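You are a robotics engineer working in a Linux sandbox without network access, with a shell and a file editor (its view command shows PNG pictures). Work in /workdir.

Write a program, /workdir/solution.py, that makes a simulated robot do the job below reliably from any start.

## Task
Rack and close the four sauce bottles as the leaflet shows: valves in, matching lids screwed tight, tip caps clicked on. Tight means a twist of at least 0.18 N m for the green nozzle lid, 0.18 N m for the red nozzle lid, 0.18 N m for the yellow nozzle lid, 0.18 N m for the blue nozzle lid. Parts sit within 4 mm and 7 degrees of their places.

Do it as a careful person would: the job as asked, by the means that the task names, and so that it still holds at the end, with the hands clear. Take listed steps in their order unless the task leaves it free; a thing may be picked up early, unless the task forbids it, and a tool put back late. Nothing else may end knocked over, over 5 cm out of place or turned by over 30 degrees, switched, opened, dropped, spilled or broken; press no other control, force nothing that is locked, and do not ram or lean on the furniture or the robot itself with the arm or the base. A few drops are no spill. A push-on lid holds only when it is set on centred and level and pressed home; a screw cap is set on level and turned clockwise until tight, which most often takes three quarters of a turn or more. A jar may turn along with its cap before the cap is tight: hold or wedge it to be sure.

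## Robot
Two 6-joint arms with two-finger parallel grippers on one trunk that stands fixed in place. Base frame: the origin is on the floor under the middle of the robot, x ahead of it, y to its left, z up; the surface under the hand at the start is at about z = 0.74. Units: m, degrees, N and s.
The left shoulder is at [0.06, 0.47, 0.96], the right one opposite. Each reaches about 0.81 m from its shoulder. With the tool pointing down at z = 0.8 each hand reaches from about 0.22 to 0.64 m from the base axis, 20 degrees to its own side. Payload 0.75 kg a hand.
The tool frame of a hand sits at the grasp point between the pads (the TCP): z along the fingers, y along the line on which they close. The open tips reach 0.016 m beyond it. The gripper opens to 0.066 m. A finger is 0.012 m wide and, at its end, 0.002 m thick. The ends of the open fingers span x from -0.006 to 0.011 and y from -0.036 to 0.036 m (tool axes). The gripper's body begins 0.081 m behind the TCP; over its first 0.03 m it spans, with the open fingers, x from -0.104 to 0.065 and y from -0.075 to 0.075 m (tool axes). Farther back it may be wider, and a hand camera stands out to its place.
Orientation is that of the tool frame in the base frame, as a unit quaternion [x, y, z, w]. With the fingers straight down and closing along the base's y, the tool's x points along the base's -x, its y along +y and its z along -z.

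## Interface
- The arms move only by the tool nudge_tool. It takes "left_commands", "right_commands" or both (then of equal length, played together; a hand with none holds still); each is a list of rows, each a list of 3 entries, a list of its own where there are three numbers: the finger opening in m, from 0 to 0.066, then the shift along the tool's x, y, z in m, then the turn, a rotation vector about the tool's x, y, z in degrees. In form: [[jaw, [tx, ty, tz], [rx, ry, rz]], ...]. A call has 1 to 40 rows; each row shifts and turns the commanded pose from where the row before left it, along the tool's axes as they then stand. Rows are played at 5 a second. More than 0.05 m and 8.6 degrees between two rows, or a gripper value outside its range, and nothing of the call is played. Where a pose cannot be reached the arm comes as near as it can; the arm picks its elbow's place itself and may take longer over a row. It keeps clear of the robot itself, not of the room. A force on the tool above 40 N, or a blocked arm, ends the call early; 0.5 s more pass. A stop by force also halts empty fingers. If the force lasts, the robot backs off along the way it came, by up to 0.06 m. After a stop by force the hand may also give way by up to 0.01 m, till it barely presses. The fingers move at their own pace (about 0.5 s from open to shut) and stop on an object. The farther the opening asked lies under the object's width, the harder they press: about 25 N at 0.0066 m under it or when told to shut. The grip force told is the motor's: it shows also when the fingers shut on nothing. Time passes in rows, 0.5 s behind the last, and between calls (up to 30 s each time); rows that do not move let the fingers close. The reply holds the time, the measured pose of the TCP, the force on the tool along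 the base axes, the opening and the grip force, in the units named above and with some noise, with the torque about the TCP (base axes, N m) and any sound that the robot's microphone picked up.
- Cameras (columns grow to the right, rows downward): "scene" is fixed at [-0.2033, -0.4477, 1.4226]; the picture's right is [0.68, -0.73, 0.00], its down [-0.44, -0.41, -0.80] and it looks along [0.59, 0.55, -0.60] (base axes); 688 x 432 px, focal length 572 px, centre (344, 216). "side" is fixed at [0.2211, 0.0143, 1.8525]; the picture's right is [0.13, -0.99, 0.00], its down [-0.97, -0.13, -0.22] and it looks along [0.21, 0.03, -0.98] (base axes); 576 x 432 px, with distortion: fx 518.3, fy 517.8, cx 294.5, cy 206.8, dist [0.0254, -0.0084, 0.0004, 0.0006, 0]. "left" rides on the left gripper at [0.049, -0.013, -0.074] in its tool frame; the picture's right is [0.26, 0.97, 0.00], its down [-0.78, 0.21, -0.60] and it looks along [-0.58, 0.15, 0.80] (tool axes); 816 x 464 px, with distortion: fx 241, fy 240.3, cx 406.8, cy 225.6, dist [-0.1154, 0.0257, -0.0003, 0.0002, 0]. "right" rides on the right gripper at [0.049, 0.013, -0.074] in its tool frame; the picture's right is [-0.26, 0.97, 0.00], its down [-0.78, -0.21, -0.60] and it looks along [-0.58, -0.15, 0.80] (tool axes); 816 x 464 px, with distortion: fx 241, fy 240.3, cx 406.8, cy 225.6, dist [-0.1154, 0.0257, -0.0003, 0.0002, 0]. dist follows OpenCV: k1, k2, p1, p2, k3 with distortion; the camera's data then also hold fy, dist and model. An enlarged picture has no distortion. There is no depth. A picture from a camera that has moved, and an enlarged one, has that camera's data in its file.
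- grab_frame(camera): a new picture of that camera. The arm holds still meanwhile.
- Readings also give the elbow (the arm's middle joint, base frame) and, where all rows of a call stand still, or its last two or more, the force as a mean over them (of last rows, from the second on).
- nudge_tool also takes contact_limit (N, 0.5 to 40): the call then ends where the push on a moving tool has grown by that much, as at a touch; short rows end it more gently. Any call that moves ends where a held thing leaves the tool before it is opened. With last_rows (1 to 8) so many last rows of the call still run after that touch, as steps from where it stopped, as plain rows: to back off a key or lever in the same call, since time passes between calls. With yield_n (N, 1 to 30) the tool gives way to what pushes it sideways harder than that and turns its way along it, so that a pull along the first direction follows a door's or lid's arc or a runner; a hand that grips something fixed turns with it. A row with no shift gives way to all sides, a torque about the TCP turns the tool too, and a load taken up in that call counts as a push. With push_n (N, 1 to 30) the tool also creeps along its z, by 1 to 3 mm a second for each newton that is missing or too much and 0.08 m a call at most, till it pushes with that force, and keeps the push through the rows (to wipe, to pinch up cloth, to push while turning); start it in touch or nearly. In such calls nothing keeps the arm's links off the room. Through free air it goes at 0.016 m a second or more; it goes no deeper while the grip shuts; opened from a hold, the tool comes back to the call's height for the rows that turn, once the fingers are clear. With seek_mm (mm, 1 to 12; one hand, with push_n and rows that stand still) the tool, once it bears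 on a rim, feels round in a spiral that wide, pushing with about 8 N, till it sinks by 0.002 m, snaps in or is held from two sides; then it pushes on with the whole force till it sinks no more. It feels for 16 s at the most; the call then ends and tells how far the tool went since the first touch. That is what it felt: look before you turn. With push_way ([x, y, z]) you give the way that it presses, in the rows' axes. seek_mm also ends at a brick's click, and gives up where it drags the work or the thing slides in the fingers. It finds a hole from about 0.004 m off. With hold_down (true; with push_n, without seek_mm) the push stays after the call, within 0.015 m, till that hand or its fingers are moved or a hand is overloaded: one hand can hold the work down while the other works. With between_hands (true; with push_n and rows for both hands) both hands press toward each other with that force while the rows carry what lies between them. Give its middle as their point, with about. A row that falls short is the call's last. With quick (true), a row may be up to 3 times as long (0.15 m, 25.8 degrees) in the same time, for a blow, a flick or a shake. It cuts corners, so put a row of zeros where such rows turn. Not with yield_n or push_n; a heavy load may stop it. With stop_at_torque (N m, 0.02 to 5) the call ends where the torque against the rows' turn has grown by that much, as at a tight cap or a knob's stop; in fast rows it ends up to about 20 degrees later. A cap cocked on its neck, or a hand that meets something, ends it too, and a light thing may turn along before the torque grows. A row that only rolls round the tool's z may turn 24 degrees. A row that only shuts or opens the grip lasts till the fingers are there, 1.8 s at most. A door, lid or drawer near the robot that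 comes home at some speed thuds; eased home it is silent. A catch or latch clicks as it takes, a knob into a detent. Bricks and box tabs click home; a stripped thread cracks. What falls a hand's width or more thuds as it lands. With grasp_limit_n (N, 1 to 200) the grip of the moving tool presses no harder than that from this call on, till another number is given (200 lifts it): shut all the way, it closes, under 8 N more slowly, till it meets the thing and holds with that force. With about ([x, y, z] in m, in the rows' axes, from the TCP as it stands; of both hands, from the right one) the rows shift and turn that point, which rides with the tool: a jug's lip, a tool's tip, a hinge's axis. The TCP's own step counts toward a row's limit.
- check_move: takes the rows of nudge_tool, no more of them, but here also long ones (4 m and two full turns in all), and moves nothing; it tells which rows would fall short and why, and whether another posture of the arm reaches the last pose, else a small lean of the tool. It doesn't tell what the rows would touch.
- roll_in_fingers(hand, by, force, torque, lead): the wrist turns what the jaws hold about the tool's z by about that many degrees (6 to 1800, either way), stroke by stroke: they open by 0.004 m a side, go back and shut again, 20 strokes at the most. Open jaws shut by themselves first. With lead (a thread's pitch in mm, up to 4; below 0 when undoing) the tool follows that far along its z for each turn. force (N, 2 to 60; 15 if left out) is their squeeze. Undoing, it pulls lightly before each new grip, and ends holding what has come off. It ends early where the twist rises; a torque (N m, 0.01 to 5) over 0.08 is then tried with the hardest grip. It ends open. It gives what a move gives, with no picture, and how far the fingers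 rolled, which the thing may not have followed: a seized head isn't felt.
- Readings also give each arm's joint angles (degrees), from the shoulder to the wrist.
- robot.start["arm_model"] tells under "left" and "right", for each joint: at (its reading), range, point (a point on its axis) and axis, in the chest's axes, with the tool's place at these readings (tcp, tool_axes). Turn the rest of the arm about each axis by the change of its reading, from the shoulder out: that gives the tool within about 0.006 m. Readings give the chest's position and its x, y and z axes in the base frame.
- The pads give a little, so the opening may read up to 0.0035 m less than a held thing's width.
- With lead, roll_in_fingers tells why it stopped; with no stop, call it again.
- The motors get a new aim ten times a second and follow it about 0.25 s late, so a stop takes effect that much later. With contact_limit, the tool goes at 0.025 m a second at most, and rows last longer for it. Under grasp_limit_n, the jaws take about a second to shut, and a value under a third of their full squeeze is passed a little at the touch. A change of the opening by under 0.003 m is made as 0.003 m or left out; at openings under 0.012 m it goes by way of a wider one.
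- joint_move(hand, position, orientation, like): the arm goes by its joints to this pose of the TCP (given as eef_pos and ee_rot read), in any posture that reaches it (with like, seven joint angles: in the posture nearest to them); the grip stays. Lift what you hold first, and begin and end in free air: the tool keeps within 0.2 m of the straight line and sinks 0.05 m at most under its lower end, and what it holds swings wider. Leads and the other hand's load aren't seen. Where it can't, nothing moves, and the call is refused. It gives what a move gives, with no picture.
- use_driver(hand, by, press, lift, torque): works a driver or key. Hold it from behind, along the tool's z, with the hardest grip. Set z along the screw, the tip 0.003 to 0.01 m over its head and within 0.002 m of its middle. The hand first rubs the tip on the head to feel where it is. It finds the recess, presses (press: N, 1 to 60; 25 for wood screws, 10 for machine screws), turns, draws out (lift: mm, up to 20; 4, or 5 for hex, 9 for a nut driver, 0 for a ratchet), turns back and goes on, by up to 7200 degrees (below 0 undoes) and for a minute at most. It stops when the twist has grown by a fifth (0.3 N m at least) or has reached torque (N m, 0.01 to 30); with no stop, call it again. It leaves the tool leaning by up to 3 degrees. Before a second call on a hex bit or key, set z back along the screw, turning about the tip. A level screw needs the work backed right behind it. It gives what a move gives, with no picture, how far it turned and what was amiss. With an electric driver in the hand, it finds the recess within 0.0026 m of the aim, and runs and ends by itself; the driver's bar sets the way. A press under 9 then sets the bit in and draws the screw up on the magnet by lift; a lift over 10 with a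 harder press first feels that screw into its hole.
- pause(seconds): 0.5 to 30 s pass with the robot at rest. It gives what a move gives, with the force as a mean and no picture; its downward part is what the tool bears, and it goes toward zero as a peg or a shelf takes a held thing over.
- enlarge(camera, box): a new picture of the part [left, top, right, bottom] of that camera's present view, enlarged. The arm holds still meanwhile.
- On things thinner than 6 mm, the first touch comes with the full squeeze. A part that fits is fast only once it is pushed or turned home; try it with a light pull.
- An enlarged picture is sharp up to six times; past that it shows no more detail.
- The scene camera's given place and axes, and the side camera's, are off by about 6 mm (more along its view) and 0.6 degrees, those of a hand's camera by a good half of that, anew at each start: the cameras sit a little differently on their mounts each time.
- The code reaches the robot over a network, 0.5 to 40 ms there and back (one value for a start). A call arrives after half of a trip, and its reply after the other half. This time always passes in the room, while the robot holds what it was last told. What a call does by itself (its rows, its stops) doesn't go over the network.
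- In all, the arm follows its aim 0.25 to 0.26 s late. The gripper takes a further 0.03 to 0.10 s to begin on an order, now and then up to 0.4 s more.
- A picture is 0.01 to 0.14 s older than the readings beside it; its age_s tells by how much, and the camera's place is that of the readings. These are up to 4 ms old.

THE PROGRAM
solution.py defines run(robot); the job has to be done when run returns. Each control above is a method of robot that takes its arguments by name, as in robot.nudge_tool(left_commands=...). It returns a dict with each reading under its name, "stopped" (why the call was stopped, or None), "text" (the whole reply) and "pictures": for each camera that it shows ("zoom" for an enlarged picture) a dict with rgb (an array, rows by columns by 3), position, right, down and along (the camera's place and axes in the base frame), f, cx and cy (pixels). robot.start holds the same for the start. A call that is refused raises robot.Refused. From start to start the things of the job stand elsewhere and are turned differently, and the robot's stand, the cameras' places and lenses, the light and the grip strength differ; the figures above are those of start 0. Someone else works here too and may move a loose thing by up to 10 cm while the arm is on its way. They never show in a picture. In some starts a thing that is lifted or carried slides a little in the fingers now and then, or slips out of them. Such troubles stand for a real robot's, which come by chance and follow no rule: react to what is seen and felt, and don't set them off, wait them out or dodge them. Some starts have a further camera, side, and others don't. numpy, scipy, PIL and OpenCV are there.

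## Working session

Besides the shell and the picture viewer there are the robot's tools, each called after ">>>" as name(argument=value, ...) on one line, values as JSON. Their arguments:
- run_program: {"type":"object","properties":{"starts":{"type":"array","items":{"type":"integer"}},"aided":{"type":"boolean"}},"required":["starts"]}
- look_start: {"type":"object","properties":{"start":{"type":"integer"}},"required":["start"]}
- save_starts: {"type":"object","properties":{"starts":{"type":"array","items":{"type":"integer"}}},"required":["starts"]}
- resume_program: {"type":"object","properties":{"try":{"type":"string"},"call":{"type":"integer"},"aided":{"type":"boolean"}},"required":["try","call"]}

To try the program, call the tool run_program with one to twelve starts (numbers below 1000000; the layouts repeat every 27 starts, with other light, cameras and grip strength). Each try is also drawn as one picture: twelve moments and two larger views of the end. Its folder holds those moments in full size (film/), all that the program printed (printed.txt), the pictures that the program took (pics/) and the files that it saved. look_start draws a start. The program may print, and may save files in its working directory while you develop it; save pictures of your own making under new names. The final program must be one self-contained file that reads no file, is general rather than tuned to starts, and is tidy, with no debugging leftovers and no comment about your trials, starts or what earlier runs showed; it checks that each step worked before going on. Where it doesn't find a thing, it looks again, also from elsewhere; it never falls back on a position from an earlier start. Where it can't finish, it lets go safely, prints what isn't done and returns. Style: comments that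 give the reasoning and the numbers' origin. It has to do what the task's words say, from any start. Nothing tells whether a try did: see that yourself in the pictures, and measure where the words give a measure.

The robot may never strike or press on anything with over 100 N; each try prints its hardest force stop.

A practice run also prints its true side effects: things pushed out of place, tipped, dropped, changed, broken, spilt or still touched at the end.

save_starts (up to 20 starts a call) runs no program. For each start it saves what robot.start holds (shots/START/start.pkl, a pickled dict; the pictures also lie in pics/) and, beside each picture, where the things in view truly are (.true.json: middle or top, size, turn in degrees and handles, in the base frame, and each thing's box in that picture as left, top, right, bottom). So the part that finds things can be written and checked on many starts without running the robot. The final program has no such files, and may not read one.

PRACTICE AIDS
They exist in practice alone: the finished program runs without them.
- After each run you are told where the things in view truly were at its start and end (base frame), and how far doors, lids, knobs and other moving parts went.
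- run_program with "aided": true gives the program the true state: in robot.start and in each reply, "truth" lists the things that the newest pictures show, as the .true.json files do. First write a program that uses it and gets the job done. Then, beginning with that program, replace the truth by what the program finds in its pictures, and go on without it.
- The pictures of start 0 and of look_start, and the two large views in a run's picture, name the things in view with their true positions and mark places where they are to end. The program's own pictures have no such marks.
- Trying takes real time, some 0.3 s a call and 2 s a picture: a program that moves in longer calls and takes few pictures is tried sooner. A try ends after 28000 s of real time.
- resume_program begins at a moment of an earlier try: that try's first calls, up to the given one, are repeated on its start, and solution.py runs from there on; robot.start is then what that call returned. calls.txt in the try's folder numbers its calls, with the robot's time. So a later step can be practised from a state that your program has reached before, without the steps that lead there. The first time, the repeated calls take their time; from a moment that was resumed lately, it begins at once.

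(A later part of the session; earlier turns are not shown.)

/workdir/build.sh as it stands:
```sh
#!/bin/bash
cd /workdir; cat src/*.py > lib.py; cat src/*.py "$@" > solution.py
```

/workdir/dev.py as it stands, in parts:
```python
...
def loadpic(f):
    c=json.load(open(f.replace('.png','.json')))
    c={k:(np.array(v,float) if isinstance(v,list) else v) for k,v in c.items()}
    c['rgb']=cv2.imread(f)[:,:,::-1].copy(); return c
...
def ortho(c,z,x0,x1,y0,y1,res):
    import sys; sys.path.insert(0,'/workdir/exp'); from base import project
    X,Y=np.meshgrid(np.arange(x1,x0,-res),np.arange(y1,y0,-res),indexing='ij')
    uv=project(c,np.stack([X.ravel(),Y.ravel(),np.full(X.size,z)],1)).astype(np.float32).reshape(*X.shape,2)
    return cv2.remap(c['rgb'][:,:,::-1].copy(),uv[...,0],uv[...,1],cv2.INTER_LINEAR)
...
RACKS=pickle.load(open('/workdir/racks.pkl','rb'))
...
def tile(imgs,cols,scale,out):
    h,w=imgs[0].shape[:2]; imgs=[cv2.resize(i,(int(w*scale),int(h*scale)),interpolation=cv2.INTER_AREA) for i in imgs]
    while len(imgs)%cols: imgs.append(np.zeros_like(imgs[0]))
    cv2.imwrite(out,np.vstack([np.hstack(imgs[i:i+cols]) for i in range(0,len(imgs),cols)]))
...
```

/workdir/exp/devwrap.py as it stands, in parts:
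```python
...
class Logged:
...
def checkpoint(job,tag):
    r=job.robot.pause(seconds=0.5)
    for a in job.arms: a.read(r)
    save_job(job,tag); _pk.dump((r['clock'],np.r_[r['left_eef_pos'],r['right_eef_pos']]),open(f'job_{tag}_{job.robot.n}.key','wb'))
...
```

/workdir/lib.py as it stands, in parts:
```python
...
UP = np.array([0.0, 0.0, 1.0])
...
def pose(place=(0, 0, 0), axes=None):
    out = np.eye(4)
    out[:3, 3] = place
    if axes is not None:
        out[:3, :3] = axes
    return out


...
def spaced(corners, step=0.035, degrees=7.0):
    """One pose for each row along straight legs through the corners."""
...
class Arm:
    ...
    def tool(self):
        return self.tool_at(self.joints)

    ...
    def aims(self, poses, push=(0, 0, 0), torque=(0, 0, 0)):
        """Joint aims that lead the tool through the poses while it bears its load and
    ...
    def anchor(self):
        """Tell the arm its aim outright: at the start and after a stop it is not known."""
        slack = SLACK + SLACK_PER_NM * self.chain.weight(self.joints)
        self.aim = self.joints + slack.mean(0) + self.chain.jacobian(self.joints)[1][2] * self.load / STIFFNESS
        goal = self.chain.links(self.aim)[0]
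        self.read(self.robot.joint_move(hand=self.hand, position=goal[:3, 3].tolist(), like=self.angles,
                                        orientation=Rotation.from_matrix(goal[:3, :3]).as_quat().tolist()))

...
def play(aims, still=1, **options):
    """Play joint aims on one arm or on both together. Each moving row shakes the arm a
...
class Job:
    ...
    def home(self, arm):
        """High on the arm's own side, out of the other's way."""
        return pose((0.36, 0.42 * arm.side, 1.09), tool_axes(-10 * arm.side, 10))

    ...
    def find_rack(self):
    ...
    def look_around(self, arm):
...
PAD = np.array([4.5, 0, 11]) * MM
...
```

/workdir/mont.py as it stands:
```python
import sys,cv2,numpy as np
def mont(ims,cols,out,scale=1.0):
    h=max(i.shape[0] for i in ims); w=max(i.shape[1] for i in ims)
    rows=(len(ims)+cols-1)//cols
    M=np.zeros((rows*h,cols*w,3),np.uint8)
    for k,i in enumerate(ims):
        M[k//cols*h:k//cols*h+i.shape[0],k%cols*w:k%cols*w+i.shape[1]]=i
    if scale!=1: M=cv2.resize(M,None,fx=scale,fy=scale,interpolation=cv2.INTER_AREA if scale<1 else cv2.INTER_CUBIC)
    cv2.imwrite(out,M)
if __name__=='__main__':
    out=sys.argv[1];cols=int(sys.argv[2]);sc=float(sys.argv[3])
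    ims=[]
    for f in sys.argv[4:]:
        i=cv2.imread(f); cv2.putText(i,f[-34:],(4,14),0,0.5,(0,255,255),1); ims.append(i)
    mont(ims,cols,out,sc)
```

```bash
cd /workdir; for f in exp/devwrap.py exp/x_ops.py exp/e11.py exp/e12.py exp/e13.py exp/e14.py exp/e18.py exp/e19.py exp/e20.py; do echo "#### $f"; cat $f; done; cat replay.py dev.py
```

```text
#### exp/devwrap.py


# ======================= DEV ONLY =======================
import pickle as _pk, time as _tm, os as _os, traceback as _tb, sys as _sys, types as _ty, io as _io
class Logged:
    def __init__(s, robot, n0=0):
        s._r=robot; s.start=robot.start; s.Refused=robot.Refused; s.n=n0; s.t0=_tm.time(); s.truth=robot.start.get('truth')
        s.f=open('calls.pkl','wb'); s._dump('start',{},robot.start)
    def _dump(s,name,k,r):
        q=r if isinstance(r,str) else {**{a:b for a,b in r.items() if a!='pictures'},'pictures':{c:{a:b for a,b in v.items() if a!='rgb'} for c,v in r.get('pictures',{}).items()}}
        _pk.dump((s.n,name,k,q,_tm.time()-s.t0),s.f); s.f.flush()
    def __getattr__(s,name):
        if name.startswith('_'): raise AttributeError(name)
        def call(**k):
            s.n+=1
            try: r=getattr(s._r,name)(**k)
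            except s._r.Refused as e: s._dump(name,k,str(e)); raise
            s._dump(name,k,r); NOW[0]=s.n
            if r.get('truth'): s.truth=r['truth']
            return r
        return call
_LOG=[None]; NOW=[0]
def log(*a):
    if _LOG[0] is None: _LOG[0]=open('dev.txt','w')
    print(f'[{NOW[0]}]',*[np.round(x,4).tolist() if isinstance(x,(np.ndarray,float)) else x for x in a],file=_LOG[0],flush=True)
_NAMED={}
def _named():
    G=globals(); N={k:v for k,v in G.items() if isinstance(v,type) and v.__module__==__name__ or type(v).__name__ in('Round','Slab','Block','Wires')}
    N.update({('BODIES',k):v for k,v in BODIES.items()}); N.update({('FINGERS',k):v[1] for k,v in enumerate(FINGERS)}); return N
def _mk(c): return c.__new__(c)
class _P(_pk.Pickler):
    def __init__(s,f,robot): super().__init__(f); s.ids={id(v):k for k,v in _named().items()}; s.ids[id(robot)]='robot'; s.ids[id(_mk)]='_mk'
    def persistent_id(s,o): return s.ids.get(id(o))
    def reducer_override(s,o):
        if isinstance(o,View):
            d={k:v for k,v in o.__dict__.items() if k not in('smooth','hsv','rgb','cache')}; d['rgb']=o.rgb.astype(np.uint8); return _mk,(View,),d
        return NotImplemented
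class _U(_pk.Unpickler):
    def __init__(s,f,robot): super().__init__(f); s.N=_named(); s.N['robot']=robot; s.N['_mk']=_mk
    def persistent_load(s,k): return s.N[k]
def _setstate(s,d): s.__dict__.update(d); s.rgb=s.rgb.astype(np.float32); s.smooth=cv2.GaussianBlur(s.rgb,(0,0),0.8)
def save_job(job,tag):
    with open(f'job_{tag}_{job.robot.n}.pkl','wb') as f: _P(f,job.robot).dump(job)
    log('checkpoint',tag)
def load_job(path,robot=None):
    View.__setstate__=_setstate
    try: return _U(open(path,'rb'),robot).load()
    finally: del View.__setstate__
def shot(view,thing,fit,blockers):
    img=cv2.convertScaleAbs(view.rgb[:,:,::-1],alpha=1.25); P,T=visible_edges(view,fit.frame,thing.bodies,blockers,7)
    if len(P):
        for u,v in view.project(carry(fit.frame,P)): cv2.circle(img,(int(u*16),int(v*16)),16,(255,0,255) if thing.colour=='yellow' or thing.kind=='valve' else (0,255,255),-1,cv2.LINE_AA,4)
    cv2.putText(img,f'{NOW[0]} {thing.name} {fit.share:.2f}',(8,26),0,0.9,(255,255,0),2)
    _os.makedirs('fit',exist_ok=True); cv2.imwrite(f'fit/{NOW[0]:04d}_{thing.kind}.jpg',img)
def resume(robot):
    """the job of the newest checkpoint whose arms stand as they do now"""
    import glob
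    for f in sorted(glob.glob('/workdir/runs/*/job_*.pkl'),reverse=True):
        try: key=_pk.load(open(f.replace('.pkl','.key'),'rb'))
        except Exception: continue
        if abs(key[0]-robot.start['clock'])<0.25 and np.abs(np.array(key[1])-np.r_[robot.start['left_eef_pos'],robot.start['right_eef_pos']]).max()<0.002:
            R=Logged(robot,int(f.split('_')[-1][:-4])); NOW[0]=R.n; job=load_job(f,R); log('resumed',f)
            for a in job.arms: a.read(robot.start)
            return job
    return None
def checkpoint(job,tag):
    r=job.robot.pause(seconds=0.5)
    for a in job.arms: a.read(r)
    save_job(job,tag); _pk.dump((r['clock'],np.r_[r['left_eef_pos'],r['right_eef_pos']]),open(f'job_{tag}_{job.robot.n}.key','wb'))
def state(arm,tag=''):
    log(tag,arm.hand,'tool',(arm.tool[:3,3]*1000).round(1),'F',arm.force,'M',arm.moment,'w',round(arm.width*1000,1),'sq',arm.squeeze,'lead',np.degrees(arm.aim-arm.joints).round(2))
def begin(robot):
    job=resume(robot) if robot.start['clock']>1 else None
    global JOB; JOB=job
    if job: return job
    JOB=job=Job(Logged(robot))
    for arm in job.arms: arm.anchor()
    play({arm:arm.aims(spaced([arm.tool,pose(UP*max(0,1.05-arm.tool[2,3]))@arm.tool,job.home(arm)],0.04,7.5)) for arm in job.arms})
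    job.find_rack()
    for arm in job.arms: job.look_around(arm)
    job.survey(); job.views=[]; job.sightings=[]; checkpoint(job,'survey')
    return job
#### exp/x_ops.py
GRIP={'bottle':(0.126,0.062),'valve':(0.019,0.032),'lid':(0.0095,0.066),'cap':(0.012,0.034)}
HEADS=np.arange(-180,180,10); TILTS=np.arange(0,56,5)
def grip_table(job,arm,kind,place,heights,but):
    h,jaw=GRIP[kind]; O=job.bodies(but)+FURNITURE[1:]
    P=np.array([[[raised(grip_pose(place+UP*h,a,t),z) for z in heights] for a in HEADS] for t in TILTS])
    return clearance(arm,P,jaw,O,spare=0.007).reshape(P.shape[:3]).min(2)
def choose(job,arm,thing,seat,entry,but,like=15):
    A=grip_table(job,arm,thing.kind,thing.place,(0,0.035),[thing]); B=grip_table(job,arm,thing.kind,seat,(0,entry+0.015),[thing]+but)
    def scored(T,place):
        d=place-arm.chain.shoulder; dev=np.abs((HEADS-np.degrees(np.arctan2(d[1],d[0]))+180)%360-180)
        return np.minimum(T,0.015)-dev*3e-5
    a,b=scored(A,thing.place),scored(B,seat); k=(a.max(1)+b.max(1)-abs(TILTS-like)*1e-4).argmax()
    i,j=a[k].argmax(),b[k].argmax(); log('choose',arm.hand,thing.name,'tilt',TILTS[k],HEADS[i],HEADS[j],A[k,i],B[k,j])
    return (TILTS[k],HEADS[i],HEADS[j]) if min(A[k,i],B[k,j])>0 else None
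def look_held(job,arm,reach=0.003,degrees=3):
    f=job.look(arm,arm.held,reach,degrees=degrees) if job.bodies() else None
    arm.in_hand=inv(arm.tool)@f.frame; log('lean',lean(f.frame),'pad in part',(1000*carry(inv(arm.in_hand),PAD)).round(1),'w',arm.width); return f
def fetch(job,arm,thing,heading,tilt,load=0):
    h,jaw=GRIP[thing.kind]; arm.jaw=jaw
    job.travel(arm,raised(grip_pose(thing.place+UP*h,heading,tilt),0.035))
    f=job.look(arm,thing); thing.frame=level(*f.frame[:3,3]); G=grip_pose(thing.place+UP*h,heading,tilt)
    arm.move(raised(G,0.02),G,step=0.015); arm.settle(G,PAD); log('miss',1000*(carry(arm.tool,PAD)-carry(G,PAD))); 
    f=job.look(arm,thing,0.002); thing.frame=level(*f.frame[:3,3]); state(arm,'open')
    arm.grip(0.0,still=2); state(arm,'shut'); arm.held=thing; arm.in_hand=inv(arm.tool)@thing.frame
    look_held(job,arm); arm.load=load
    arm.move(raised(arm.tool,0.035),step=0.015); state(arm,'lifted'); look_held(job,arm)
def holding(arm,place,heading):
    """tool pose with the held thing upright at place"""
    G=inv(arm.in_hand); yaw=np.radians(heading)-np.arctan2(-G[0,1],G[1,1]); return level(*place,yaw)@G
def part(arm): return arm.tool@arm.in_hand
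def release(job,arm,jaw,up=0.035):
    arm.held.frame=part(arm); t=arm.held; arm.jaw=jaw; arm.load=0; arm.held=None
    play({arm:arm.aims([arm.tool])},still=2); arm.move(raised(arm.tool,up),step=0.02)
    t.frame=level(*t.place); f=job.look(arm,t,0.004,degrees=3); t.frame=f.frame; log('set',t.name,(1000*t.place).round(1),lean(t.frame))
def named(job,name): return [t for t in job.things if t.name==name]

def seat_on(job,arm,target,heading,z_seat,entry,reach=0.004):
    """hover the held part over target, look, return the axis point at the seat"""
    job.travel(arm,holding(arm,target.place+UP*(z_seat+entry+0.012),heading)); look_held(job,arm)
    pts=target.corners(); pts=pts[pts[:,2]>pts[:,2].max()-0.06]
    f=job.look(arm,target,reach,pts,degrees=1); log('target lean',lean(f.frame)); return carry(f.frame,[0,0,z_seat])
def steps(arm,at,heading,zs,settle=False,**k):
    for z in zs:
        G=holding(arm,at+UP*z*MM,heading)
        if settle: arm.move(G,step=0.01); arm.settle(G,arm.in_hand[:3,3],0.5*MM)
        else: play({arm:arm.aims(spaced([arm.tool,G],0.008),**k)})
        log('z',z,(1000*(part(arm)[:3,3]-at)).round(1),arm.force,arm.moment,arm.width,sounds(arm))
def sounds(arm):
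    t=[l for l in arm.heard.split('\n') if l and not l.startswith(('clock','left','right','chest'))]; arm.heard=''; return t
#### exp/e11.py
def plate_step(job):
    plate,rack=job.plate,job.rack
    seat=rack.frame@pose((0,0,BASE.height+0.0425)); over=raised(seat,0.026)
    grips={}
    for arm in job.arms:
        lifted=plate.frame.copy(); lifted[2,3]=over[2,3]
        path=np.concatenate([along(plate.frame,lifted),along(lifted,over),along(over,seat)])
        O=job.bodies([plate,rack]); best=[]
        for tilt in range(0,51,5):
            G=grip_pose(np.array([0,arm.side*0.164,0.008]),-90*arm.side,tilt)
            g=clearance(arm,path@G,0.05,O).min(); best.append((min(g,0.02)-abs(tilt-25)*1e-4,tilt,G,g))
        _,tilt,grips[arm],g=max(best,key=lambda b:b[0]); log(arm.hand,'tilt',tilt,g)
    for arm in job.arms:
        arm.jaw=0.052; job.travel(arm,raised(plate.frame@grips[arm],0.035))
    frames={}
    def end(arm,frame): return carry(frame,[(x,arm.side*y,z) for x in(-.036,.036) for y in(.10,.18) for z in(0,.01)])
    for arm in job.arms:
        frames[arm]=job.look(arm,plate,0.005,end(arm,plate.frame)).frame
    for h in (0.012,0):
        play({arm:arm.aims(spaced([arm.tool,raised(frames[arm]@grips[arm],h)],0.012)) for arm in job.arms})
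    for arm in job.arms:
        arm.settle(frames[arm]@grips[arm],PAD); state(arm,'at plate'); log('miss',1000*(carry(arm.tool,PAD)-carry(frames[arm]@grips[arm],PAD)))
    for arm in job.arms: arm.jaw=0.0
    play({arm:[] for arm in job.arms},still=2)
    hand={arm:inv(arm.tool)@frames[arm] for arm in job.arms}
    for arm in job.arms: state(arm,'shut'); arm.load=0.6
    def carry_to(*frames_,step=0.02):
        now={arm:arm.tool@hand[arm] for arm in job.arms}; mid=between(*now.values(),0.5)
        P=spaced([mid,*frames_],step,3)
        play({arm:arm.aims([p@inv(hand[arm]) for p in P]) for arm in job.arms})
    def look_hand():
        for arm in job.arms:
            plate.frame=arm.tool@hand[arm]; f=job.look(arm,plate,0.003,end(arm,plate.frame),degrees=2); hand[arm]=inv(arm.tool)@f.frame; state(arm,'held')
    lifted=plate.frame.copy(); lifted[2,3]=over[2,3]
    carry_to(lifted); look_hand()
    carry_to(pose((-0.03,0,0))@over); look_hand()
    pins={}
    for arm in job.arms:
        plate.frame=arm.tool@hand[arm]
        f=job.look(arm,rack,0.003,carry(rack.frame,[(x,arm.side*y,z) for x in(-.03,.03) for y in(.14,.18) for z in(0,.07)]))
        pins[arm]=carry(f.frame,[0,arm.side*0.162,BASE.height+0.0425])
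    def goal(arm,h):
        hole=carry(hand[arm],[0,arm.side*0.162,0]); G=seat@inv(hand[arm]); G[:3,3]+=pins[arm]+UP*h-carry(G,hole); return G,hole
    for h in (0.026,0.022,0.022,0.014,0.006,0.0,-0.004):
        play({arm:arm.aims(spaced([arm.tool,goal(arm,h)[0]],0.01)) for arm in job.arms})
        for arm in job.arms:
            arm.learn() if h>0.02 else 0
            log(h,arm.hand,(1000*(carry(arm.tool,goal(arm,h)[1])-pins[arm])).round(1),arm.force,arm.width)
    for arm in job.arms: arm.jaw=0.05; arm.load=0
    play({arm:arm.aims([arm.tool]) for arm in job.arms},still=2)
    play({arm:arm.aims(spaced([arm.tool,raised(arm.tool,0.04)],0.02)) for arm in job.arms})
    plate.frame=seat
    for arm in job.arms: job.look(arm,plate,0.004,end(arm,seat),degrees=1)
    for arm in job.arms: job.travel(arm,job.home(arm))
def run(robot):
    try:
        job=begin(robot); plate_step(job); checkpoint(job,'plate')
    except Exception: print(_tb.format_exc())
#### exp/e12.py
def bottle_step(job,k):
    b=named(job,COLOURS[k]+' bottle')[0]; seat=carry(job.rack.frame,[0,SLOTS[k],BASE.height]); arm=job.arms[0]
    c=choose(job,arm,b,seat,0.0525,[job.rack])
    if c is None: return
    tilt,h0,h1=c; fetch(job,arm,b,h0,tilt,2.0)
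    over=holding(arm,seat+UP*0.068,h1); back=unit(over[:3,0]*[1,1,0])
    job.travel(arm,pose(back*0.0)@over); look_held(job,arm)
    f=job.look(arm,job.plate,0.003,carry(job.plate.frame,[(x,SLOTS[k]+y,0.01) for x in(-.036,.036) for y in(-.1,.1)])); hole=carry(f.frame,[0,SLOTS[k],0.01]); log('hole',1000*(hole-seat))
    offs=[(0,0)]+[(1.4*np.cos(a),1.4*np.sin(a)) for a in np.arange(6)*np.pi/3]+[(2.6*np.cos(a),2.6*np.sin(a)) for a in np.arange(12)*np.pi/6]
    for o in offs:
        at=hole+np.r_[o,0]*MM; foot=arm.in_hand[:3,3]
        arm.move(holding(arm,at+UP*0.004,h1),step=0.01); arm.settle(holding(arm,at+UP*0.004,h1),foot); p0=part(arm)[:3,3]-hole
        play({arm:arm.aims(spaced([arm.tool,holding(arm,at-UP*0.006,h1)],0.005))})
        p=part(arm)[:3,3]-hole; log('peck',np.round(o,1),(1000*p0).round(1),(1000*p).round(1),arm.force)
        if p[2]<-0.0035: break
    else: raise Trouble('no hole')
    at=hole+p*[1,1,0]
    for z in (-0.03,-0.05,-0.0525,-0.056):
        play({arm:arm.aims(spaced([arm.tool,holding(arm,at+UP*z,h1)],0.012))}); log(z,(1000*(part(arm)[:3,3]-hole)).round(1),arm.force)
    release(job,arm,0.06); log('off seat',1000*(b.place-seat)); job.travel(arm,job.home(arm))
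#### exp/e13.py
def valve_step(job,k):
    b=named(job,COLOURS[k]+' bottle')[0]; seat=b.place+UP*0.1251
    for arm in job.arms:
        for v in named(job,'valve'):
            if v.place[2]>0.8: continue
            c=choose(job,arm,v,seat,0.009,[b],like=25)
            if c is None: continue
            tilt,h0,h1=c; fetch(job,arm,v,h0,tilt)
            at=seat_on(job,arm,b,h1,0.1251,0.009)
            steps(arm,at,h1,[13],True); steps(arm,at,h1,[7,3,0,-3,-6,-10,-14,-18,0])
            release(job,arm,0.032); log('off seat',1000*(v.place-at)); job.travel(arm,job.home(arm)); return
def run(robot):
    try:
        job=begin(robot)
        for k in range(4): bottle_step(job,k)
        for k in range(4):
            if named(job,COLOURS[k]+' bottle')[0].place[2]>0.745: valve_step(job,k)
        checkpoint(job,'valves')
    except Exception: print(_tb.format_exc())
#### exp/e14.py
def true(job,*names):
    out=[]
    for t in job.robot.truth or []:
        if any(n in t['name'] for n in names): out.append((t['name'][:2],t['centre'][2],t['yaw']))
    return out
def heading_of(tool): return np.degrees(np.arctan2(-tool[0,1],tool[1,1]))
def lag(arm): return np.degrees(arm.aim-arm.joints).round(1)
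def lid_step(job,k,arm,tilt,h0,h1,span,press=3,strokes=6):
    b=named(job,COLOURS[k]+' bottle')[0]; lid=named(job,COLOURS[k]+' lid')[0]; seat=b.place+UP*0.1205
    names=(['mint','jus','mustard','aioli'][k],COLOURS[k]+' nozzle')
    valves=[v for v in named(job,'valve') if np.linalg.norm((v.place-b.place)[:2])<0.01]
    fetch(job,arm,lid,h0,tilt)
    at=seat_on(job,arm,b,h1,0.1205,0.018)
    steps(arm,at,h1,[19],True)
    for z in [13,9,6,3,0,-3]:
        steps(arm,at,h1,[z]); log(true(job,*names))
        if part(arm)[2,3]-at[2]>z*MM+0.0025: break
    look_held(job,arm)
    for s in range(strokes):
        for h in np.arange(h1-20,h1-span-1,-20):
            p=at.copy(); p[2]=part(arm)[2,3]
            play({arm:arm.aims(spaced([arm.tool,holding(arm,p,h)],0.01,7),push=-UP*press)})
            log('h',h,round(heading_of(arm.tool)-h,1),(1000*(part(arm)[:3,3]-at)).round(1),lag(arm),arm.force,arm.moment[2],arm.width,sounds(arm),true(job,*names))
            if heading_of(arm.tool)-h>3: break
        look_held(job,arm)
        if heading_of(arm.tool)-h>3: break
        p=at.copy(); p[2]=part(arm)[2,3]
        arm.jaw=0.062; play({arm:arm.aims([arm.tool])},still=2)
        arm.move(*[holding(arm,p,h) for h in (h1-span/2,h1)]); arm.settle(holding(arm,p,h1),arm.in_hand[:3,3])
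        arm.grip(0.0,still=2); job.at=at; checkpoint(job,'stroke'); log('regrip',arm.width,(1000*(part(arm)[:3,3]-at)).round(1),true(job,*names))
    release(job,arm,0.064,0.05); log(true(job,*names)); job.travel(arm,job.home(arm))
def run(robot):
    try:
        job=begin(robot)
        lid_step(job,3,job.arms[1],0,20,120,120,press=14,strokes=8)
    except Exception: print(_tb.format_exc())
#### exp/e18.py
def cone_h(tilt): t=np.radians(tilt); return 0.0178+0.005*np.cos(t)+0.00415*np.sin(t)+0.0015
def stroke(job,arm,lid,at,tilt,h0,h1,press,names,each=20):
    G=lambda a,z=0: grip_pose(at+UP*(cone_h(tilt)+z),a,tilt)
    n=int(press/3); play({arm:arm.aims([arm.tool]*n,push=-np.outer(np.linspace(3,press,n),UP))})
    hs=np.linspace(h0,h1,int(round((h0-h1)/each))+1)
    for h in hs:
        if h!=h0: play({arm:arm.aims([G(a) for a in np.linspace(last,h,int((last-h)/5)+2)[1:]],push=-UP*press)},still=0)
        last=h; p=carry(arm.tool,PAD)-carry(G(h),PAD)
        log('h',h,round(heading_of(arm.tool)-h,1),(1000*p).round(1),lag(arm)[3:],arm.force,arm.moment[2],arm.width,sounds(arm),rel(job,names),true(job,names[1])[0][1])
    f=job.look(arm,lid,0.006,degrees=2); log('pad in lid',(1000*(carry(arm.tool,PAD)-f.frame[:3,3])).round(1),'want',cone_h(tilt))
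    play({arm:arm.aims([arm.tool]*n,push=-np.outer(np.linspace(press,1,n),UP))},still=0)
def back(job,arm,lid,tilt,h0,h1):
    G=lambda a,z=0: grip_pose(lid.place+UP*(cone_h(tilt)+z),a,tilt)
    job.bodies(); arm.held=None; arm.jaw=0.040; play({arm:arm.aims([arm.tool])},still=1)
    play({arm:arm.aims([G(a,0.005) for a in np.linspace(h1,h0,int((h0-h1)/7)+2)])})
    f=job.look(arm,lid,0.006,degrees=2); lid.frame=level(*f.frame[:3,3]); log('lid',(1000*lid.place).round(1),lean(f.frame))
    play({arm:arm.aims([G(h0,0.002),G(h0,0)],push=-UP*2)}); log('down',(1000*(carry(arm.tool,PAD)-carry(G(h0),PAD))).round(1))
    arm.grip(0.0,still=2); log('shut',(1000*(carry(arm.tool,PAD)-carry(G(h0),PAD))).round(1),arm.width)
def cone_lid(job,k,arm,tilt,hp,h0,h1,n):
    b=named(job,COLOURS[k]+' bottle')[0]; lid=named(job,COLOURS[k]+' lid')[0]
    names=(['mint','jus','mustard','aioli'][k],COLOURS[k]+' nozzle')
    valves=[v for v in named(job,'valve') if np.linalg.norm((v.place-b.place)[:2])<0.01]
    GRIP['lid']=(0.026,0.040); t,hp,hs=choose(job,arm,lid,b.place+UP*0.1205,0.018,[b]+valves,like=tilt); fetch(job,arm,lid,hp,t)
    at=seat_on(job,arm,b,hs,0.1205,0.018)
    steps(arm,at,hs,[19],True); steps(arm,at,hs,[13,9,6,3]); log(true(job,*names))
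    f=look_held(job,arm); lid.frame=level(*f.frame[:3,3]); back(job,arm,lid,tilt,h0,min(hs,h0-10))
    for s in range(n):
        low=lid.place[2]-at[2]<0.0015
        stroke(job,arm,lid,lid.place.copy(),tilt,h0,h1,27 if low else 12,names,20 if low else 80)
        back(job,arm,lid,tilt,h0,h1); log('above seat',1000*(lid.place[2]-at[2]))
        job.at=at; checkpoint(job,'cone')
def run(robot):
    try:
        job=begin(robot); cone_lid(job,3,job.arms[1],40,50,100,20,10)
    except Exception: print(_tb.format_exc())
#### exp/e19.py
def run(robot):
    global STIFFNESS
    STIFFNESS=np.array([70,265,227,30,100,9.]); D=[]
    try:
        job=begin(robot); arm=job.arms[1];  arm.jaw=0.012
        for h,t in ((105,45),(25,45),(65,25)):
            G=grip_pose(np.array([0.33,0.1,TABLE+0.0065]),h,t); job.travel(arm,raised(G,0.03)); arm.move(raised(G,0.002),step=0.01); arm.move(raised(G,-0.003),step=0.01); G=arm.tool
            out=unit((G[:3,3]-arm.chain.shoulder)*[1,1,0]); side=np.cross(UP,out)
            for d in [(0,0,4),(0,0,10),(0,0,16),(0,0,22),(5,0,22),(-5,0,22),(0,0,22),(0,5,22),(0,-5,22),(0,0,22),(0,0,16),(0,0,10),(0,0,4),(0,0,0)]:
                arm.aims([G]); slack=SLACK+SLACK_PER_NM*arm.chain.weight(arm.joints); q=arm.joints_for(G,arm.joints)
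                aim=q+slack.mean(0)+arm.chain.jacobian(q)[1][:3].T@(out*d[0]+side*d[1]-UP*d[2])/STIFFNESS
                play({arm:[arm.aim+(aim-arm.aim)*s for s in (0.33,0.67,1)]},still=3)
                D.append((h,t,d,arm.aim-arm.joints-slack.mean(0),arm.joints.copy(),arm.force,arm.moment,arm.tool)); log(h,t,d,(1000*(carry(arm.tool,PAD)-carry(G,PAD))).round(1),np.degrees(D[-1][3]).round(1),np.round([arm.force@out,arm.force@side,arm.force[2]],1),arm.moment)
            arm.move(raised(G,0.04))
    except Exception: print(_tb.format_exc())
    _pk.dump(D,open('stiff.pkl','wb'))
#### exp/e20.py
def cap_step(job,k,arm,like=25):
    lid=named(job,COLOURS[k]+' lid')[0]; cap=named(job,COLOURS[k]+' cap')[0]; names=(COLOURS[k]+' nozzle',COLOURS[k]+' tip')
    t,hp,hs=choose(job,arm,cap,lid.place+UP*0.037,0.017,[lid],like=like); fetch(job,arm,cap,hp,t)
    at=seat_on(job,arm,lid,hs,0.037,0.016)
    steps(arm,at,hs,[19],True); look_held(job,arm); job.look(arm,lid,0.003)
    for z in [15,12,9,6,3,0]:
        steps(arm,at,hs,[z]); log([(t['name'][:6],t['centre']) for t in job.robot.truth if any(n in t['name'] for n in names)])
        if part(arm)[2,3]-at[2]>z*MM+0.0025: break
    look_held(job,arm)
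    for f in (4,7,10,13,16,19,22,25):
        p=at.copy(); p[2]=part(arm)[2,3]
        play({arm:arm.aims([holding(arm,p,hs)]*2,push=-UP*f)}); log(f,(1000*(part(arm)[:3,3]-at)).round(1),arm.force,arm.width,sounds(arm),[(t['name'][:6],t['centre']) for t in job.robot.truth if any(n in t['name'] for n in names)])
    look_held(job,arm)
    play({arm:arm.aims([arm.tool]*6,push=-np.outer(np.linspace(22,0,6),UP))})
    release(job,arm,0.03); log('off',1000*(cap.place-lid.place)); job.look(arm,lid,0.003)
def run(robot):
    try:
        job=begin(robot); arm=job.arms[1]; arm.jaw=0.04; play({arm:arm.aims([arm.tool])}); arm.move(raised(arm.tool,0.06)); checkpoint(job,'lid')
        cap_step(job,3,arm)
    except Exception: print(_tb.format_exc())
"""python3 replay.py RUN : runs solution.py against the logged replies of RUN (in /tmp/replay); import and call go(run) for post-mortems"""
import sys,os,pickle,glob,cv2,numpy as np,runpy,shutil
class Refused(Exception): pass
class End(BaseException): pass
class Replay:
    Refused=Refused
    def __init__(s,run):
        s.dir=f'/workdir/runs/{run}'; f=open(s.dir+'/calls.pkl','rb'); s.L=[]
        while True:
            try: s.L.append(pickle.load(f))
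            except EOFError: break
        s.i=0; s.files=sorted(glob.glob(s.dir+'/pics/*.png'),key=lambda f:int(os.path.basename(f).split('_')[0])); s.start=s.L[0][3]
        for c,p in s.start['pictures'].items():
            g=[f for f in s.files if f.endswith(f'000_{c}.png')]
            if g: p['rgb']=cv2.imread(g[0])[:,:,::-1].copy()
        s.files=[f for f in s.files if not os.path.basename(f).startswith('000_')]
        n=sum(len(c[3]['pictures']) for c in s.L[1:] if not isinstance(c[3],str)); s.files=s.files[len(s.files)-n:]
    def __getattr__(s,name):
        if name.startswith('_'): raise AttributeError(name)
        def call(**k):
            s.i+=1
            if s.i>=len(s.L) or s.L[s.i][1]!=name: raise End(f'replay diverged at {s.i}: {name}')
            r=s.L[s.i][3]
            if isinstance(r,str): raise Refused(r)
            for c,p in r['pictures'].items(): p['rgb']=cv2.imread(s.files.pop(0))[:,:,::-1].copy()
            return r
        return call
def go(run,src='/workdir/solution.py'):
    shutil.rmtree('/tmp/replay',ignore_errors=True); os.makedirs('/tmp/replay'); os.chdir('/tmp/replay')
    G={'__name__':'sol'}; exec(compile(open(src).read(),src,'exec'),G)
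    try: G['run'](Replay(run))
    except End as e: print(e)
    os.chdir('/workdir'); return G
if __name__=='__main__': go(*sys.argv[1:])
import json,glob,pickle,cv2,numpy as np
from mont import mont
np.set_printoptions(suppress=True,precision=4,linewidth=170)
def loadpic(f):
    c=json.load(open(f.replace('.png','.json')))
    c={k:(np.array(v,float) if isinstance(v,list) else v) for k,v in c.items()}
    c['rgb']=cv2.imread(f)[:,:,::-1].copy(); return c
def truth(s):
    T={}
    for f in glob.glob(f'/workdir/shots/{s%27}/pics/*.true.json'):
        for t in json.load(open(f))['things']: T[(t['name'],tuple(t['centre']))]=t
    return list(T.values())
def ortho(c,z,x0,x1,y0,y1,res):
    import sys; sys.path.insert(0,'/workdir/exp'); from base import project
    X,Y=np.meshgrid(np.arange(x1,x0,-res),np.arange(y1,y0,-res),indexing='ij')
    uv=project(c,np.stack([X.ravel(),Y.ravel(),np.full(X.size,z)],1)).astype(np.float32).reshape(*X.shape,2)
    return cv2.remap(c['rgb'][:,:,::-1].copy(),uv[...,0],uv[...,1],cv2.INTER_LINEAR)
from lib import *
def draw(view,frame,bodies,blockers=(),img=None,col=(0,255,255),gain=1.3):
    if img is None: img=cv2.convertScaleAbs(view.rgb[:,:,::-1],alpha=gain)
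    P,T=visible_edges(view,frame,bodies,blockers,5)
    if len(P):
      for u,v in view.project(carry(frame,P)): cv2.circle(img,(int(u*16),int(v*16)),10,col,-1,cv2.LINE_AA,4)
    return img
SHAPES={'bottle':BOTTLE,'valve':VALVE,'lid':LID,'cap':CAP}
def true_bodies(s):
    return [(SHAPES[t['name'].split()[-1]],level(*t['centre'][:2])) for t in truth(s) if 'plate' not in t['name']]
RACKS=pickle.load(open('/workdir/racks.pkl','rb'))
def rack_bodies(F): return [(BASE,F)]+[(POST,F@pose((0,y,BASE.height))) for y in POSTS]
def true_scene(s,rack=None):
    x,y,a=RACKS[s%27]; F=level(x,y,yaw=np.radians(a)) if rack is None else rack
    pl=[t for t in truth(s) if 'plate' in t['name']][0]
    B=true_bodies(s)+rack_bodies(F)+[(PLATE,level(*pl['centre'][:2],yaw=np.radians(pl['yaw']+90)))]
    M=[(c,carry(F,[-0.05,y,0.008]),0.066*0.018*0.8) for c,y in zip(COLOURS,SLOTS)]
    for t in truth(s):
        n=t['name'].split(); c=t['centre']
        if n[-1]=='valve': M.append(('orange',np.array([*c[:2],0.75]),0.0012))
        if n[-1]=='lid': M.append((n[0],np.array([*c[:2],0.757]),0.0023))
        if n[-1]=='cap': M.append((n[0],np.array([*c[:2],0.75]),0.0003))
    return B,M
GRID=np.array([(x,y,0.74) for x in np.arange(0.3,0.65,0.015) for y in np.arange(-0.3,0.4,0.015)])
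exec(open('/workdir/exp/devwrap.py').read().replace("v.__module__==__name__","v.__module__=='lib'"))
def log(*a): print(*[np.round(x,4).tolist() if isinstance(x,(np.ndarray,float)) else x for x in a])
def jobof(run,tag,k=-1): return load_job(sorted(glob.glob(f'/workdir/runs/{run}/job_{tag}_*.pkl'),key=lambda f:int(f.split('_')[-1][:-4]))[k])
def calls(run):
    f=open(f'/workdir/runs/{run}/calls.pkl','rb'); L=[]
    while True:
        try: L.append(pickle.load(f))
        except EOFError: return L
def tile(imgs,cols,scale,out):
    h,w=imgs[0].shape[:2]; imgs=[cv2.resize(i,(int(w*scale),int(h*scale)),interpolation=cv2.INTER_AREA) for i in imgs]
    while len(imgs)%cols: imgs.append(np.zeros_like(imgs[0]))
    cv2.imwrite(out,np.vstack([np.hstack(imgs[i:i+cols]) for i in range(0,len(imgs),cols)]))
def overlay(v,things,gain=1.2):
    img=cv2.convertScaleAbs(v.rgb[:,:,::-1],alpha=gain)
    for t in things: draw(v,t.frame,t.bodies,bodies_of(things,[t]),img)
    return img
def true_things(s):
    T=[]
    for t in truth(s):
        n=t['name'].split(); k=n[-1]
        if k=='plate': T.append(Thing(k,level(*t['centre'][:2],yaw=np.radians(t['yaw']+90))))
        else: T.append(Thing(k,level(*t['centre'][:2]),{'mint':'green','mustard':'yellow','aioli':'blue','drip':'orange'}.get(n[0],n[0])))
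    return T

import lib; lib.log=log
```

View /workdir/start0/pics/000_scene.png

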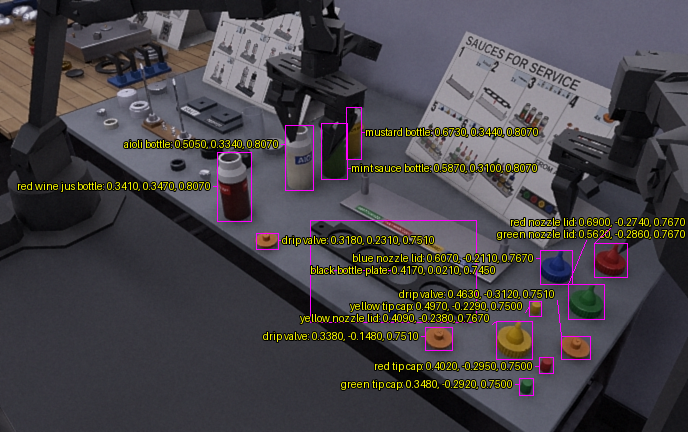

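```bash
cd /workdir
ls shots/0/pics shots/2/pics; ls shots/*/pics/*side.png | wc -l; python3 mont.py v/m.jpg 4 0.7 $(for s in 1 2 3 4 5 6 7 8 9 10 11 12 13 14 15 16; do echo shots/$s/pics/*scene.png; done); python3 -c "
from dev import *
for s in range(27): print(s,np.round(RACKS[s],3),end='; ')"
```

```text
shots/0/pics:
000_left.json
000_left.png
000_left.true.json
000_right.json
000_right.png
000_right.true.json
000_scene.json
000_scene.png
000_scene.true.json
000_side.json
000_side.png
000_side.true.json

shots/2/pics:
000_left.json
000_left.png
000_left.true.json
000_right.json
000_right.png
000_right.true.json
000_scene.json
000_scene.png
000_scene.true.json
000_side.json
000_side.png
000_side.true.json
27
0 [0.563 0.035 0.   ]; 1 [0.445 0.04  0.5  ]; 2 [0.51  0.039 0.5  ]; 3 [ 0.459 -0.054  0.5  ]; 4 [ 0.575  0.043 -0.5  ]; 5 [0.456 0.087 0.5  ]; 6 [0.464 0.034 2.5  ]; 7 [ 0.498  0.034 -0.5  ]; 8 [ 0.463 -0.015  0.   ]; 9 [ 0.461 -0.022 -0.5  ]; 10 [ 0.555 -0.116  0.5  ]; 11 [ 0.555  0.047 -0.5  ]; 12 [ 0.563  0.095 -0.5  ]; 13 [0.464 0.02  0.5  ]; 14 [ 0.566 -0.018 -0.5  ]; 15 [ 0.512 -0.113 -0.5  ]; 16 [ 0.613 -0.015  0.   ]; 17 [ 0.563 -0.028  0.5  ]; 18 [ 0.503  0.026 -0.5  ]; 19 [ 0.52 -0.06 -0.5 ]; 20 [ 0.611 -0.006 -0.5  ]; 21 [ 0.453  0.097 -0.5  ]; 22 [ 0.466  0.082 -2.5  ]; 23 [ 0.518  0.025 -0.5  ]; 24 [0.52  0.035 0.5  ]; 25 [ 0.569 -0.015 -1.   ]; 26 [0.523 0.025 0.5  ]; 
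```

View /workdir/v/m.jpg

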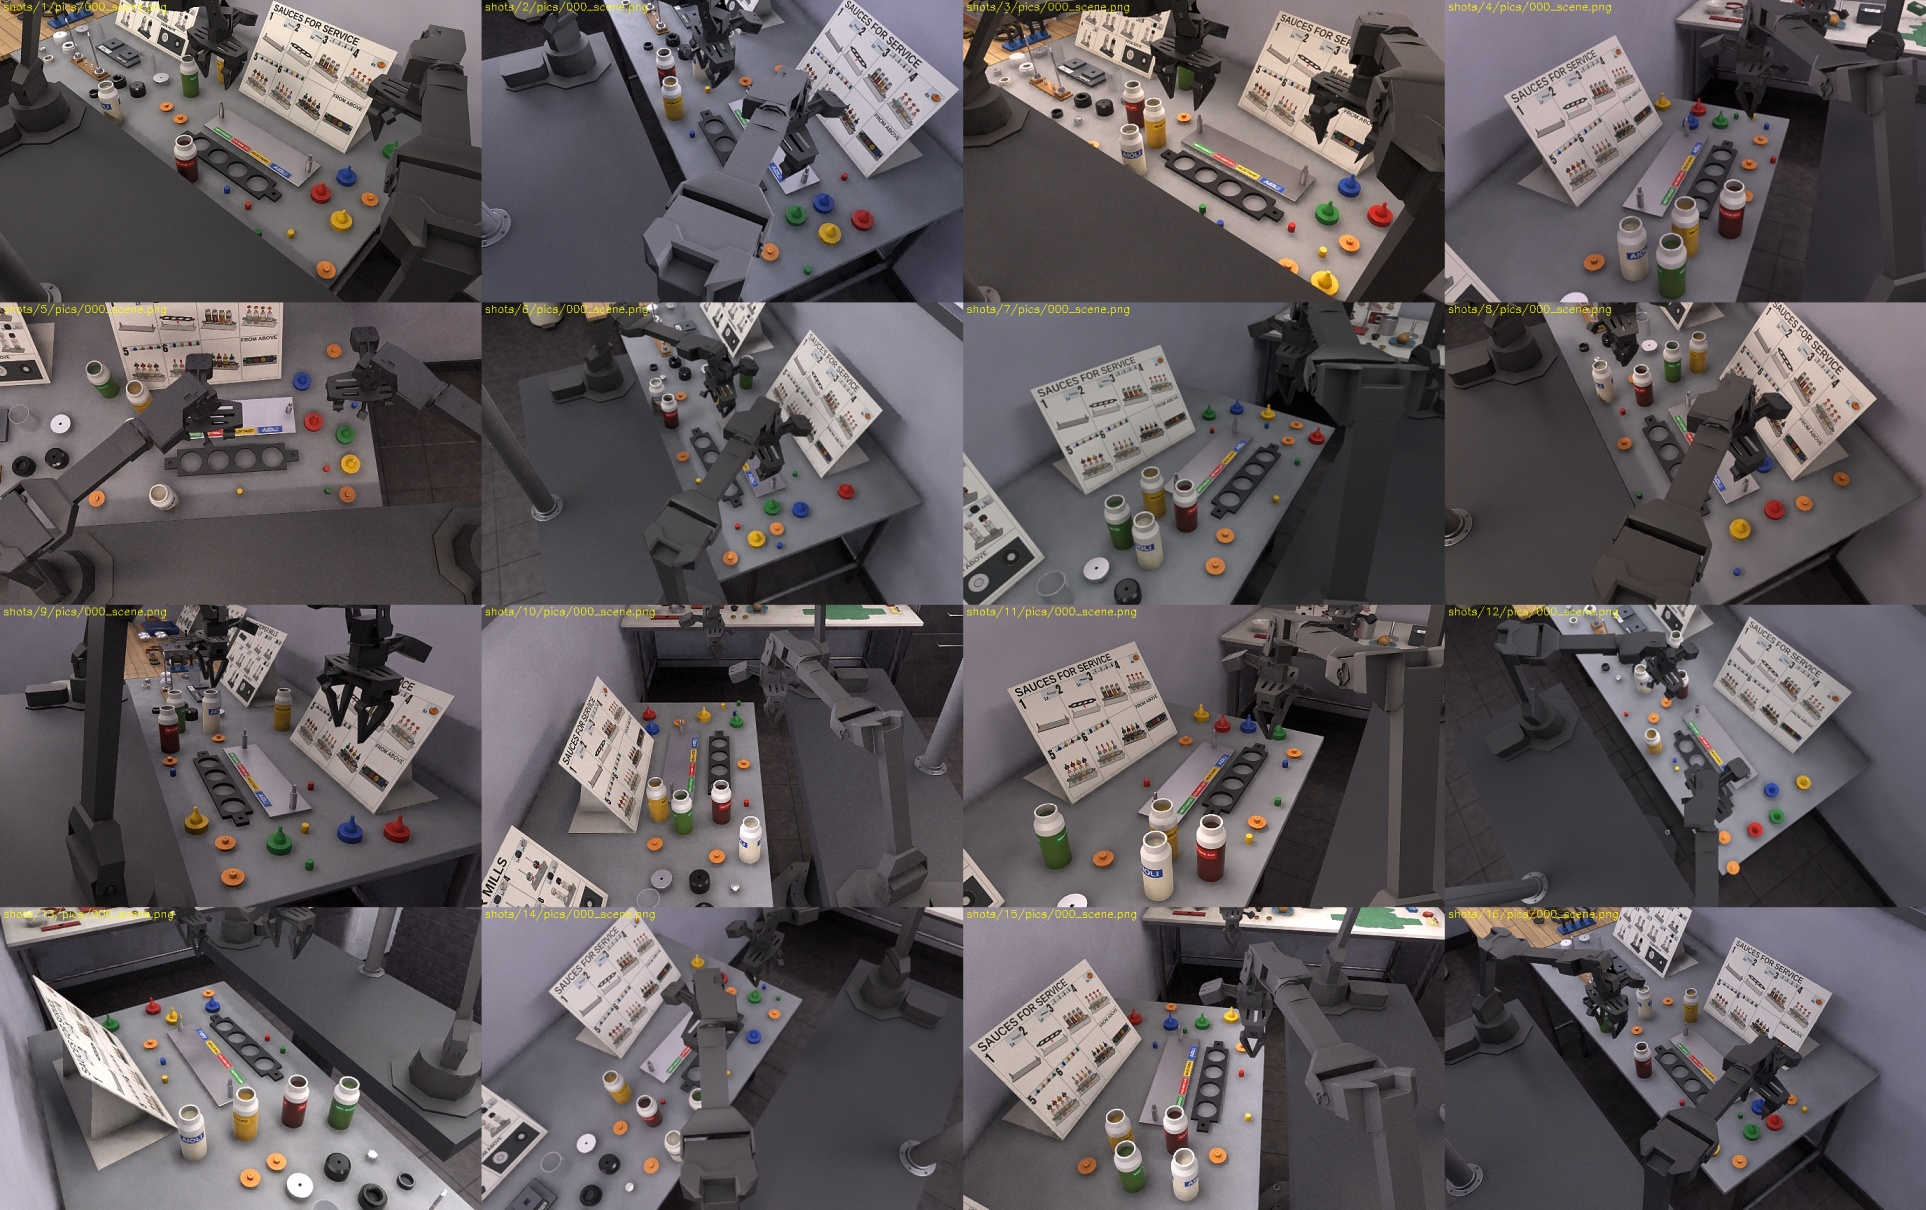

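```bash
cd /workdir; cat > t40.py <<'E'
from dev import *
ims=[]
for s in [0,2,3,4,7,9,10,13,14,15,16,19,20,22,24,25]:
    c=loadpic(f'shots/{s}/pics/000_side.png'); x,y,_=RACKS[s]; res=0.0028
    im=cv2.convertScaleAbs(ortho(c,0.74,x-0.36,x+0.34,y-0.5,y+0.8,res),alpha=1.3)
    for dy in (0.45,0.55,-0.35): cv2.line(im,(int((0.8-dy)/res),0),(int((0.8-dy)/res),999),(0,255,255),1)
    for dx in (-0.28,): cv2.line(im,(0,int((0.34-dx)/res)),(999,int((0.34-dx)/res)),(0,255,255),1)
    cv2.putText(im,str(s),(5,20),0,0.7,(255,255,0),2); ims.append(im[:250,:464])
tile(ims,4,1,'v/m.jpg')
E
python3 t40.py
```

```text
(no output)
```

View /workdir/v/m.jpg

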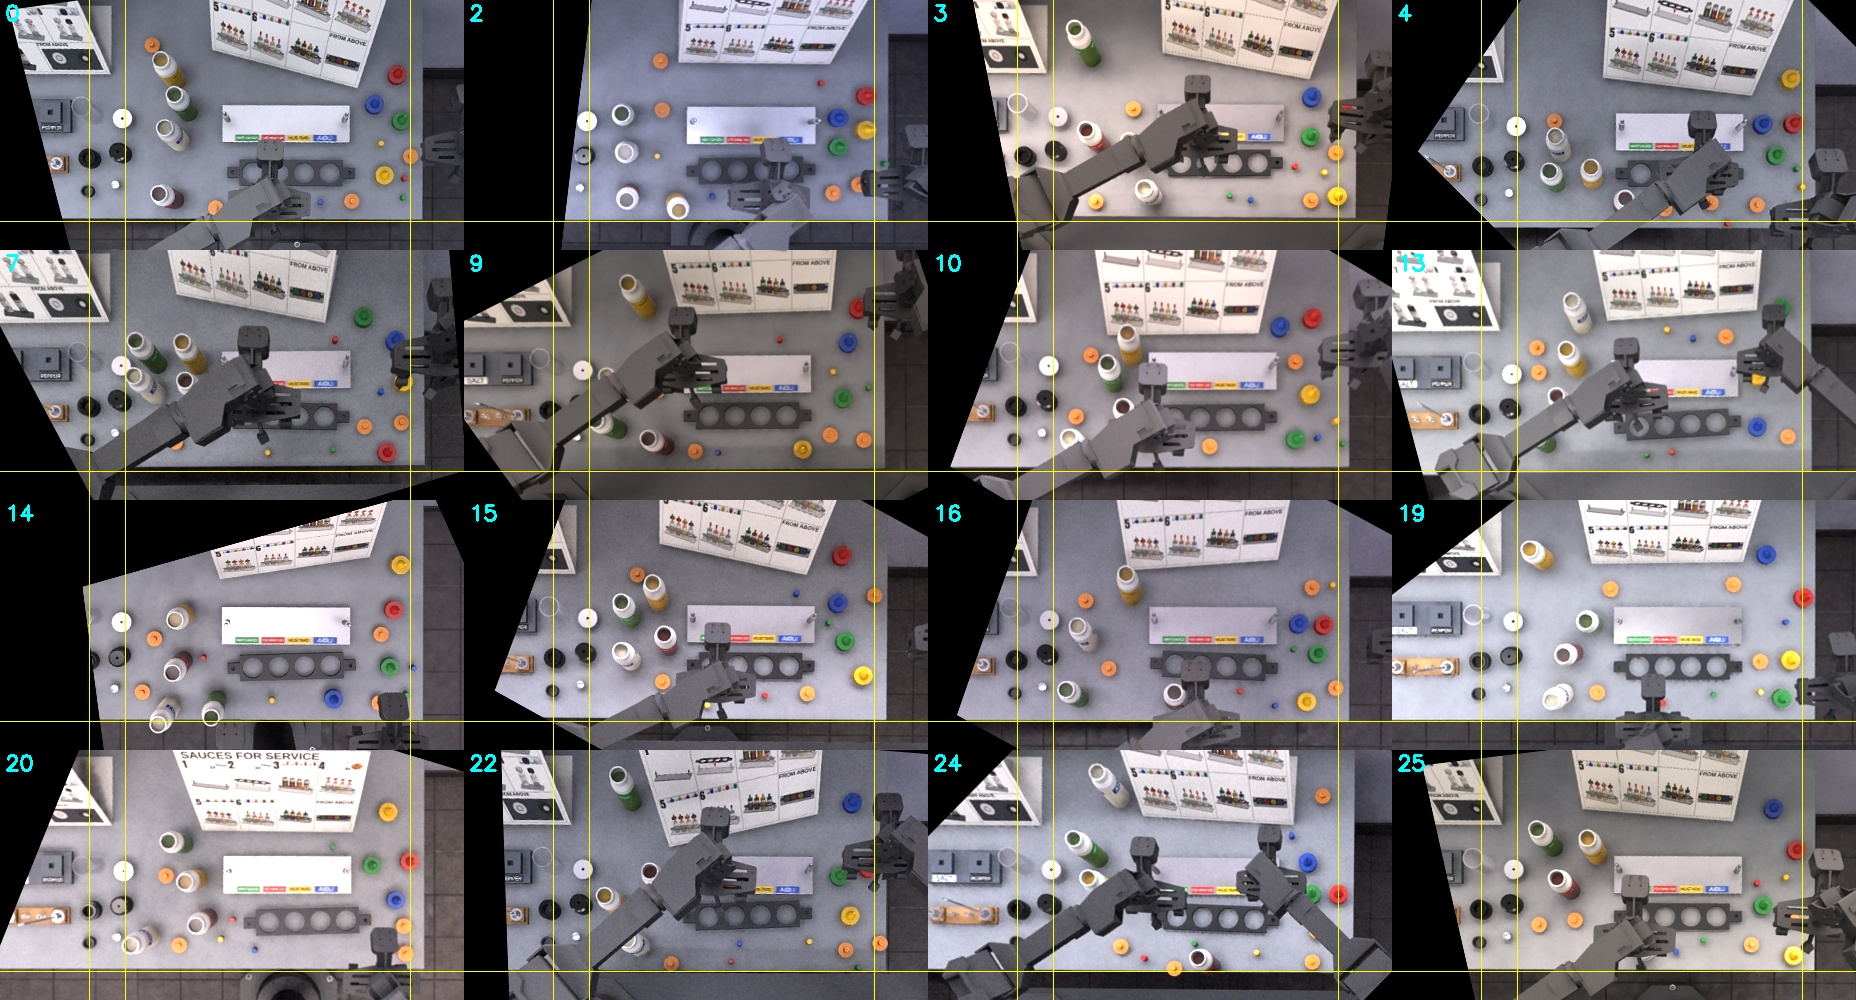

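```bash
cd /workdir; df -h /workdir | tail -1; du -sh runs
cat > exp/e21.py <<'E'
def run(robot):
    try:
        job=Job(Logged(robot))
        for arm in job.arms: arm.anchor()
        play({arm:arm.aims(spaced([arm.tool,pose(UP*max(0,1.05-arm.tool[2,3]))@arm.tool,job.home(arm)],0.04,7.5)) for arm in job.arms})
        job.find_rack()
        for arm in job.arms: job.look_around(arm)
        checkpoint(job,'views')
    except Exception: print(_tb.format_exc()[-400:])
E
./build.sh exp/devwrap.py exp/e21.py
```

```text
/dev/vda        252G  2.9G   79G   4% /
590M	runs
```

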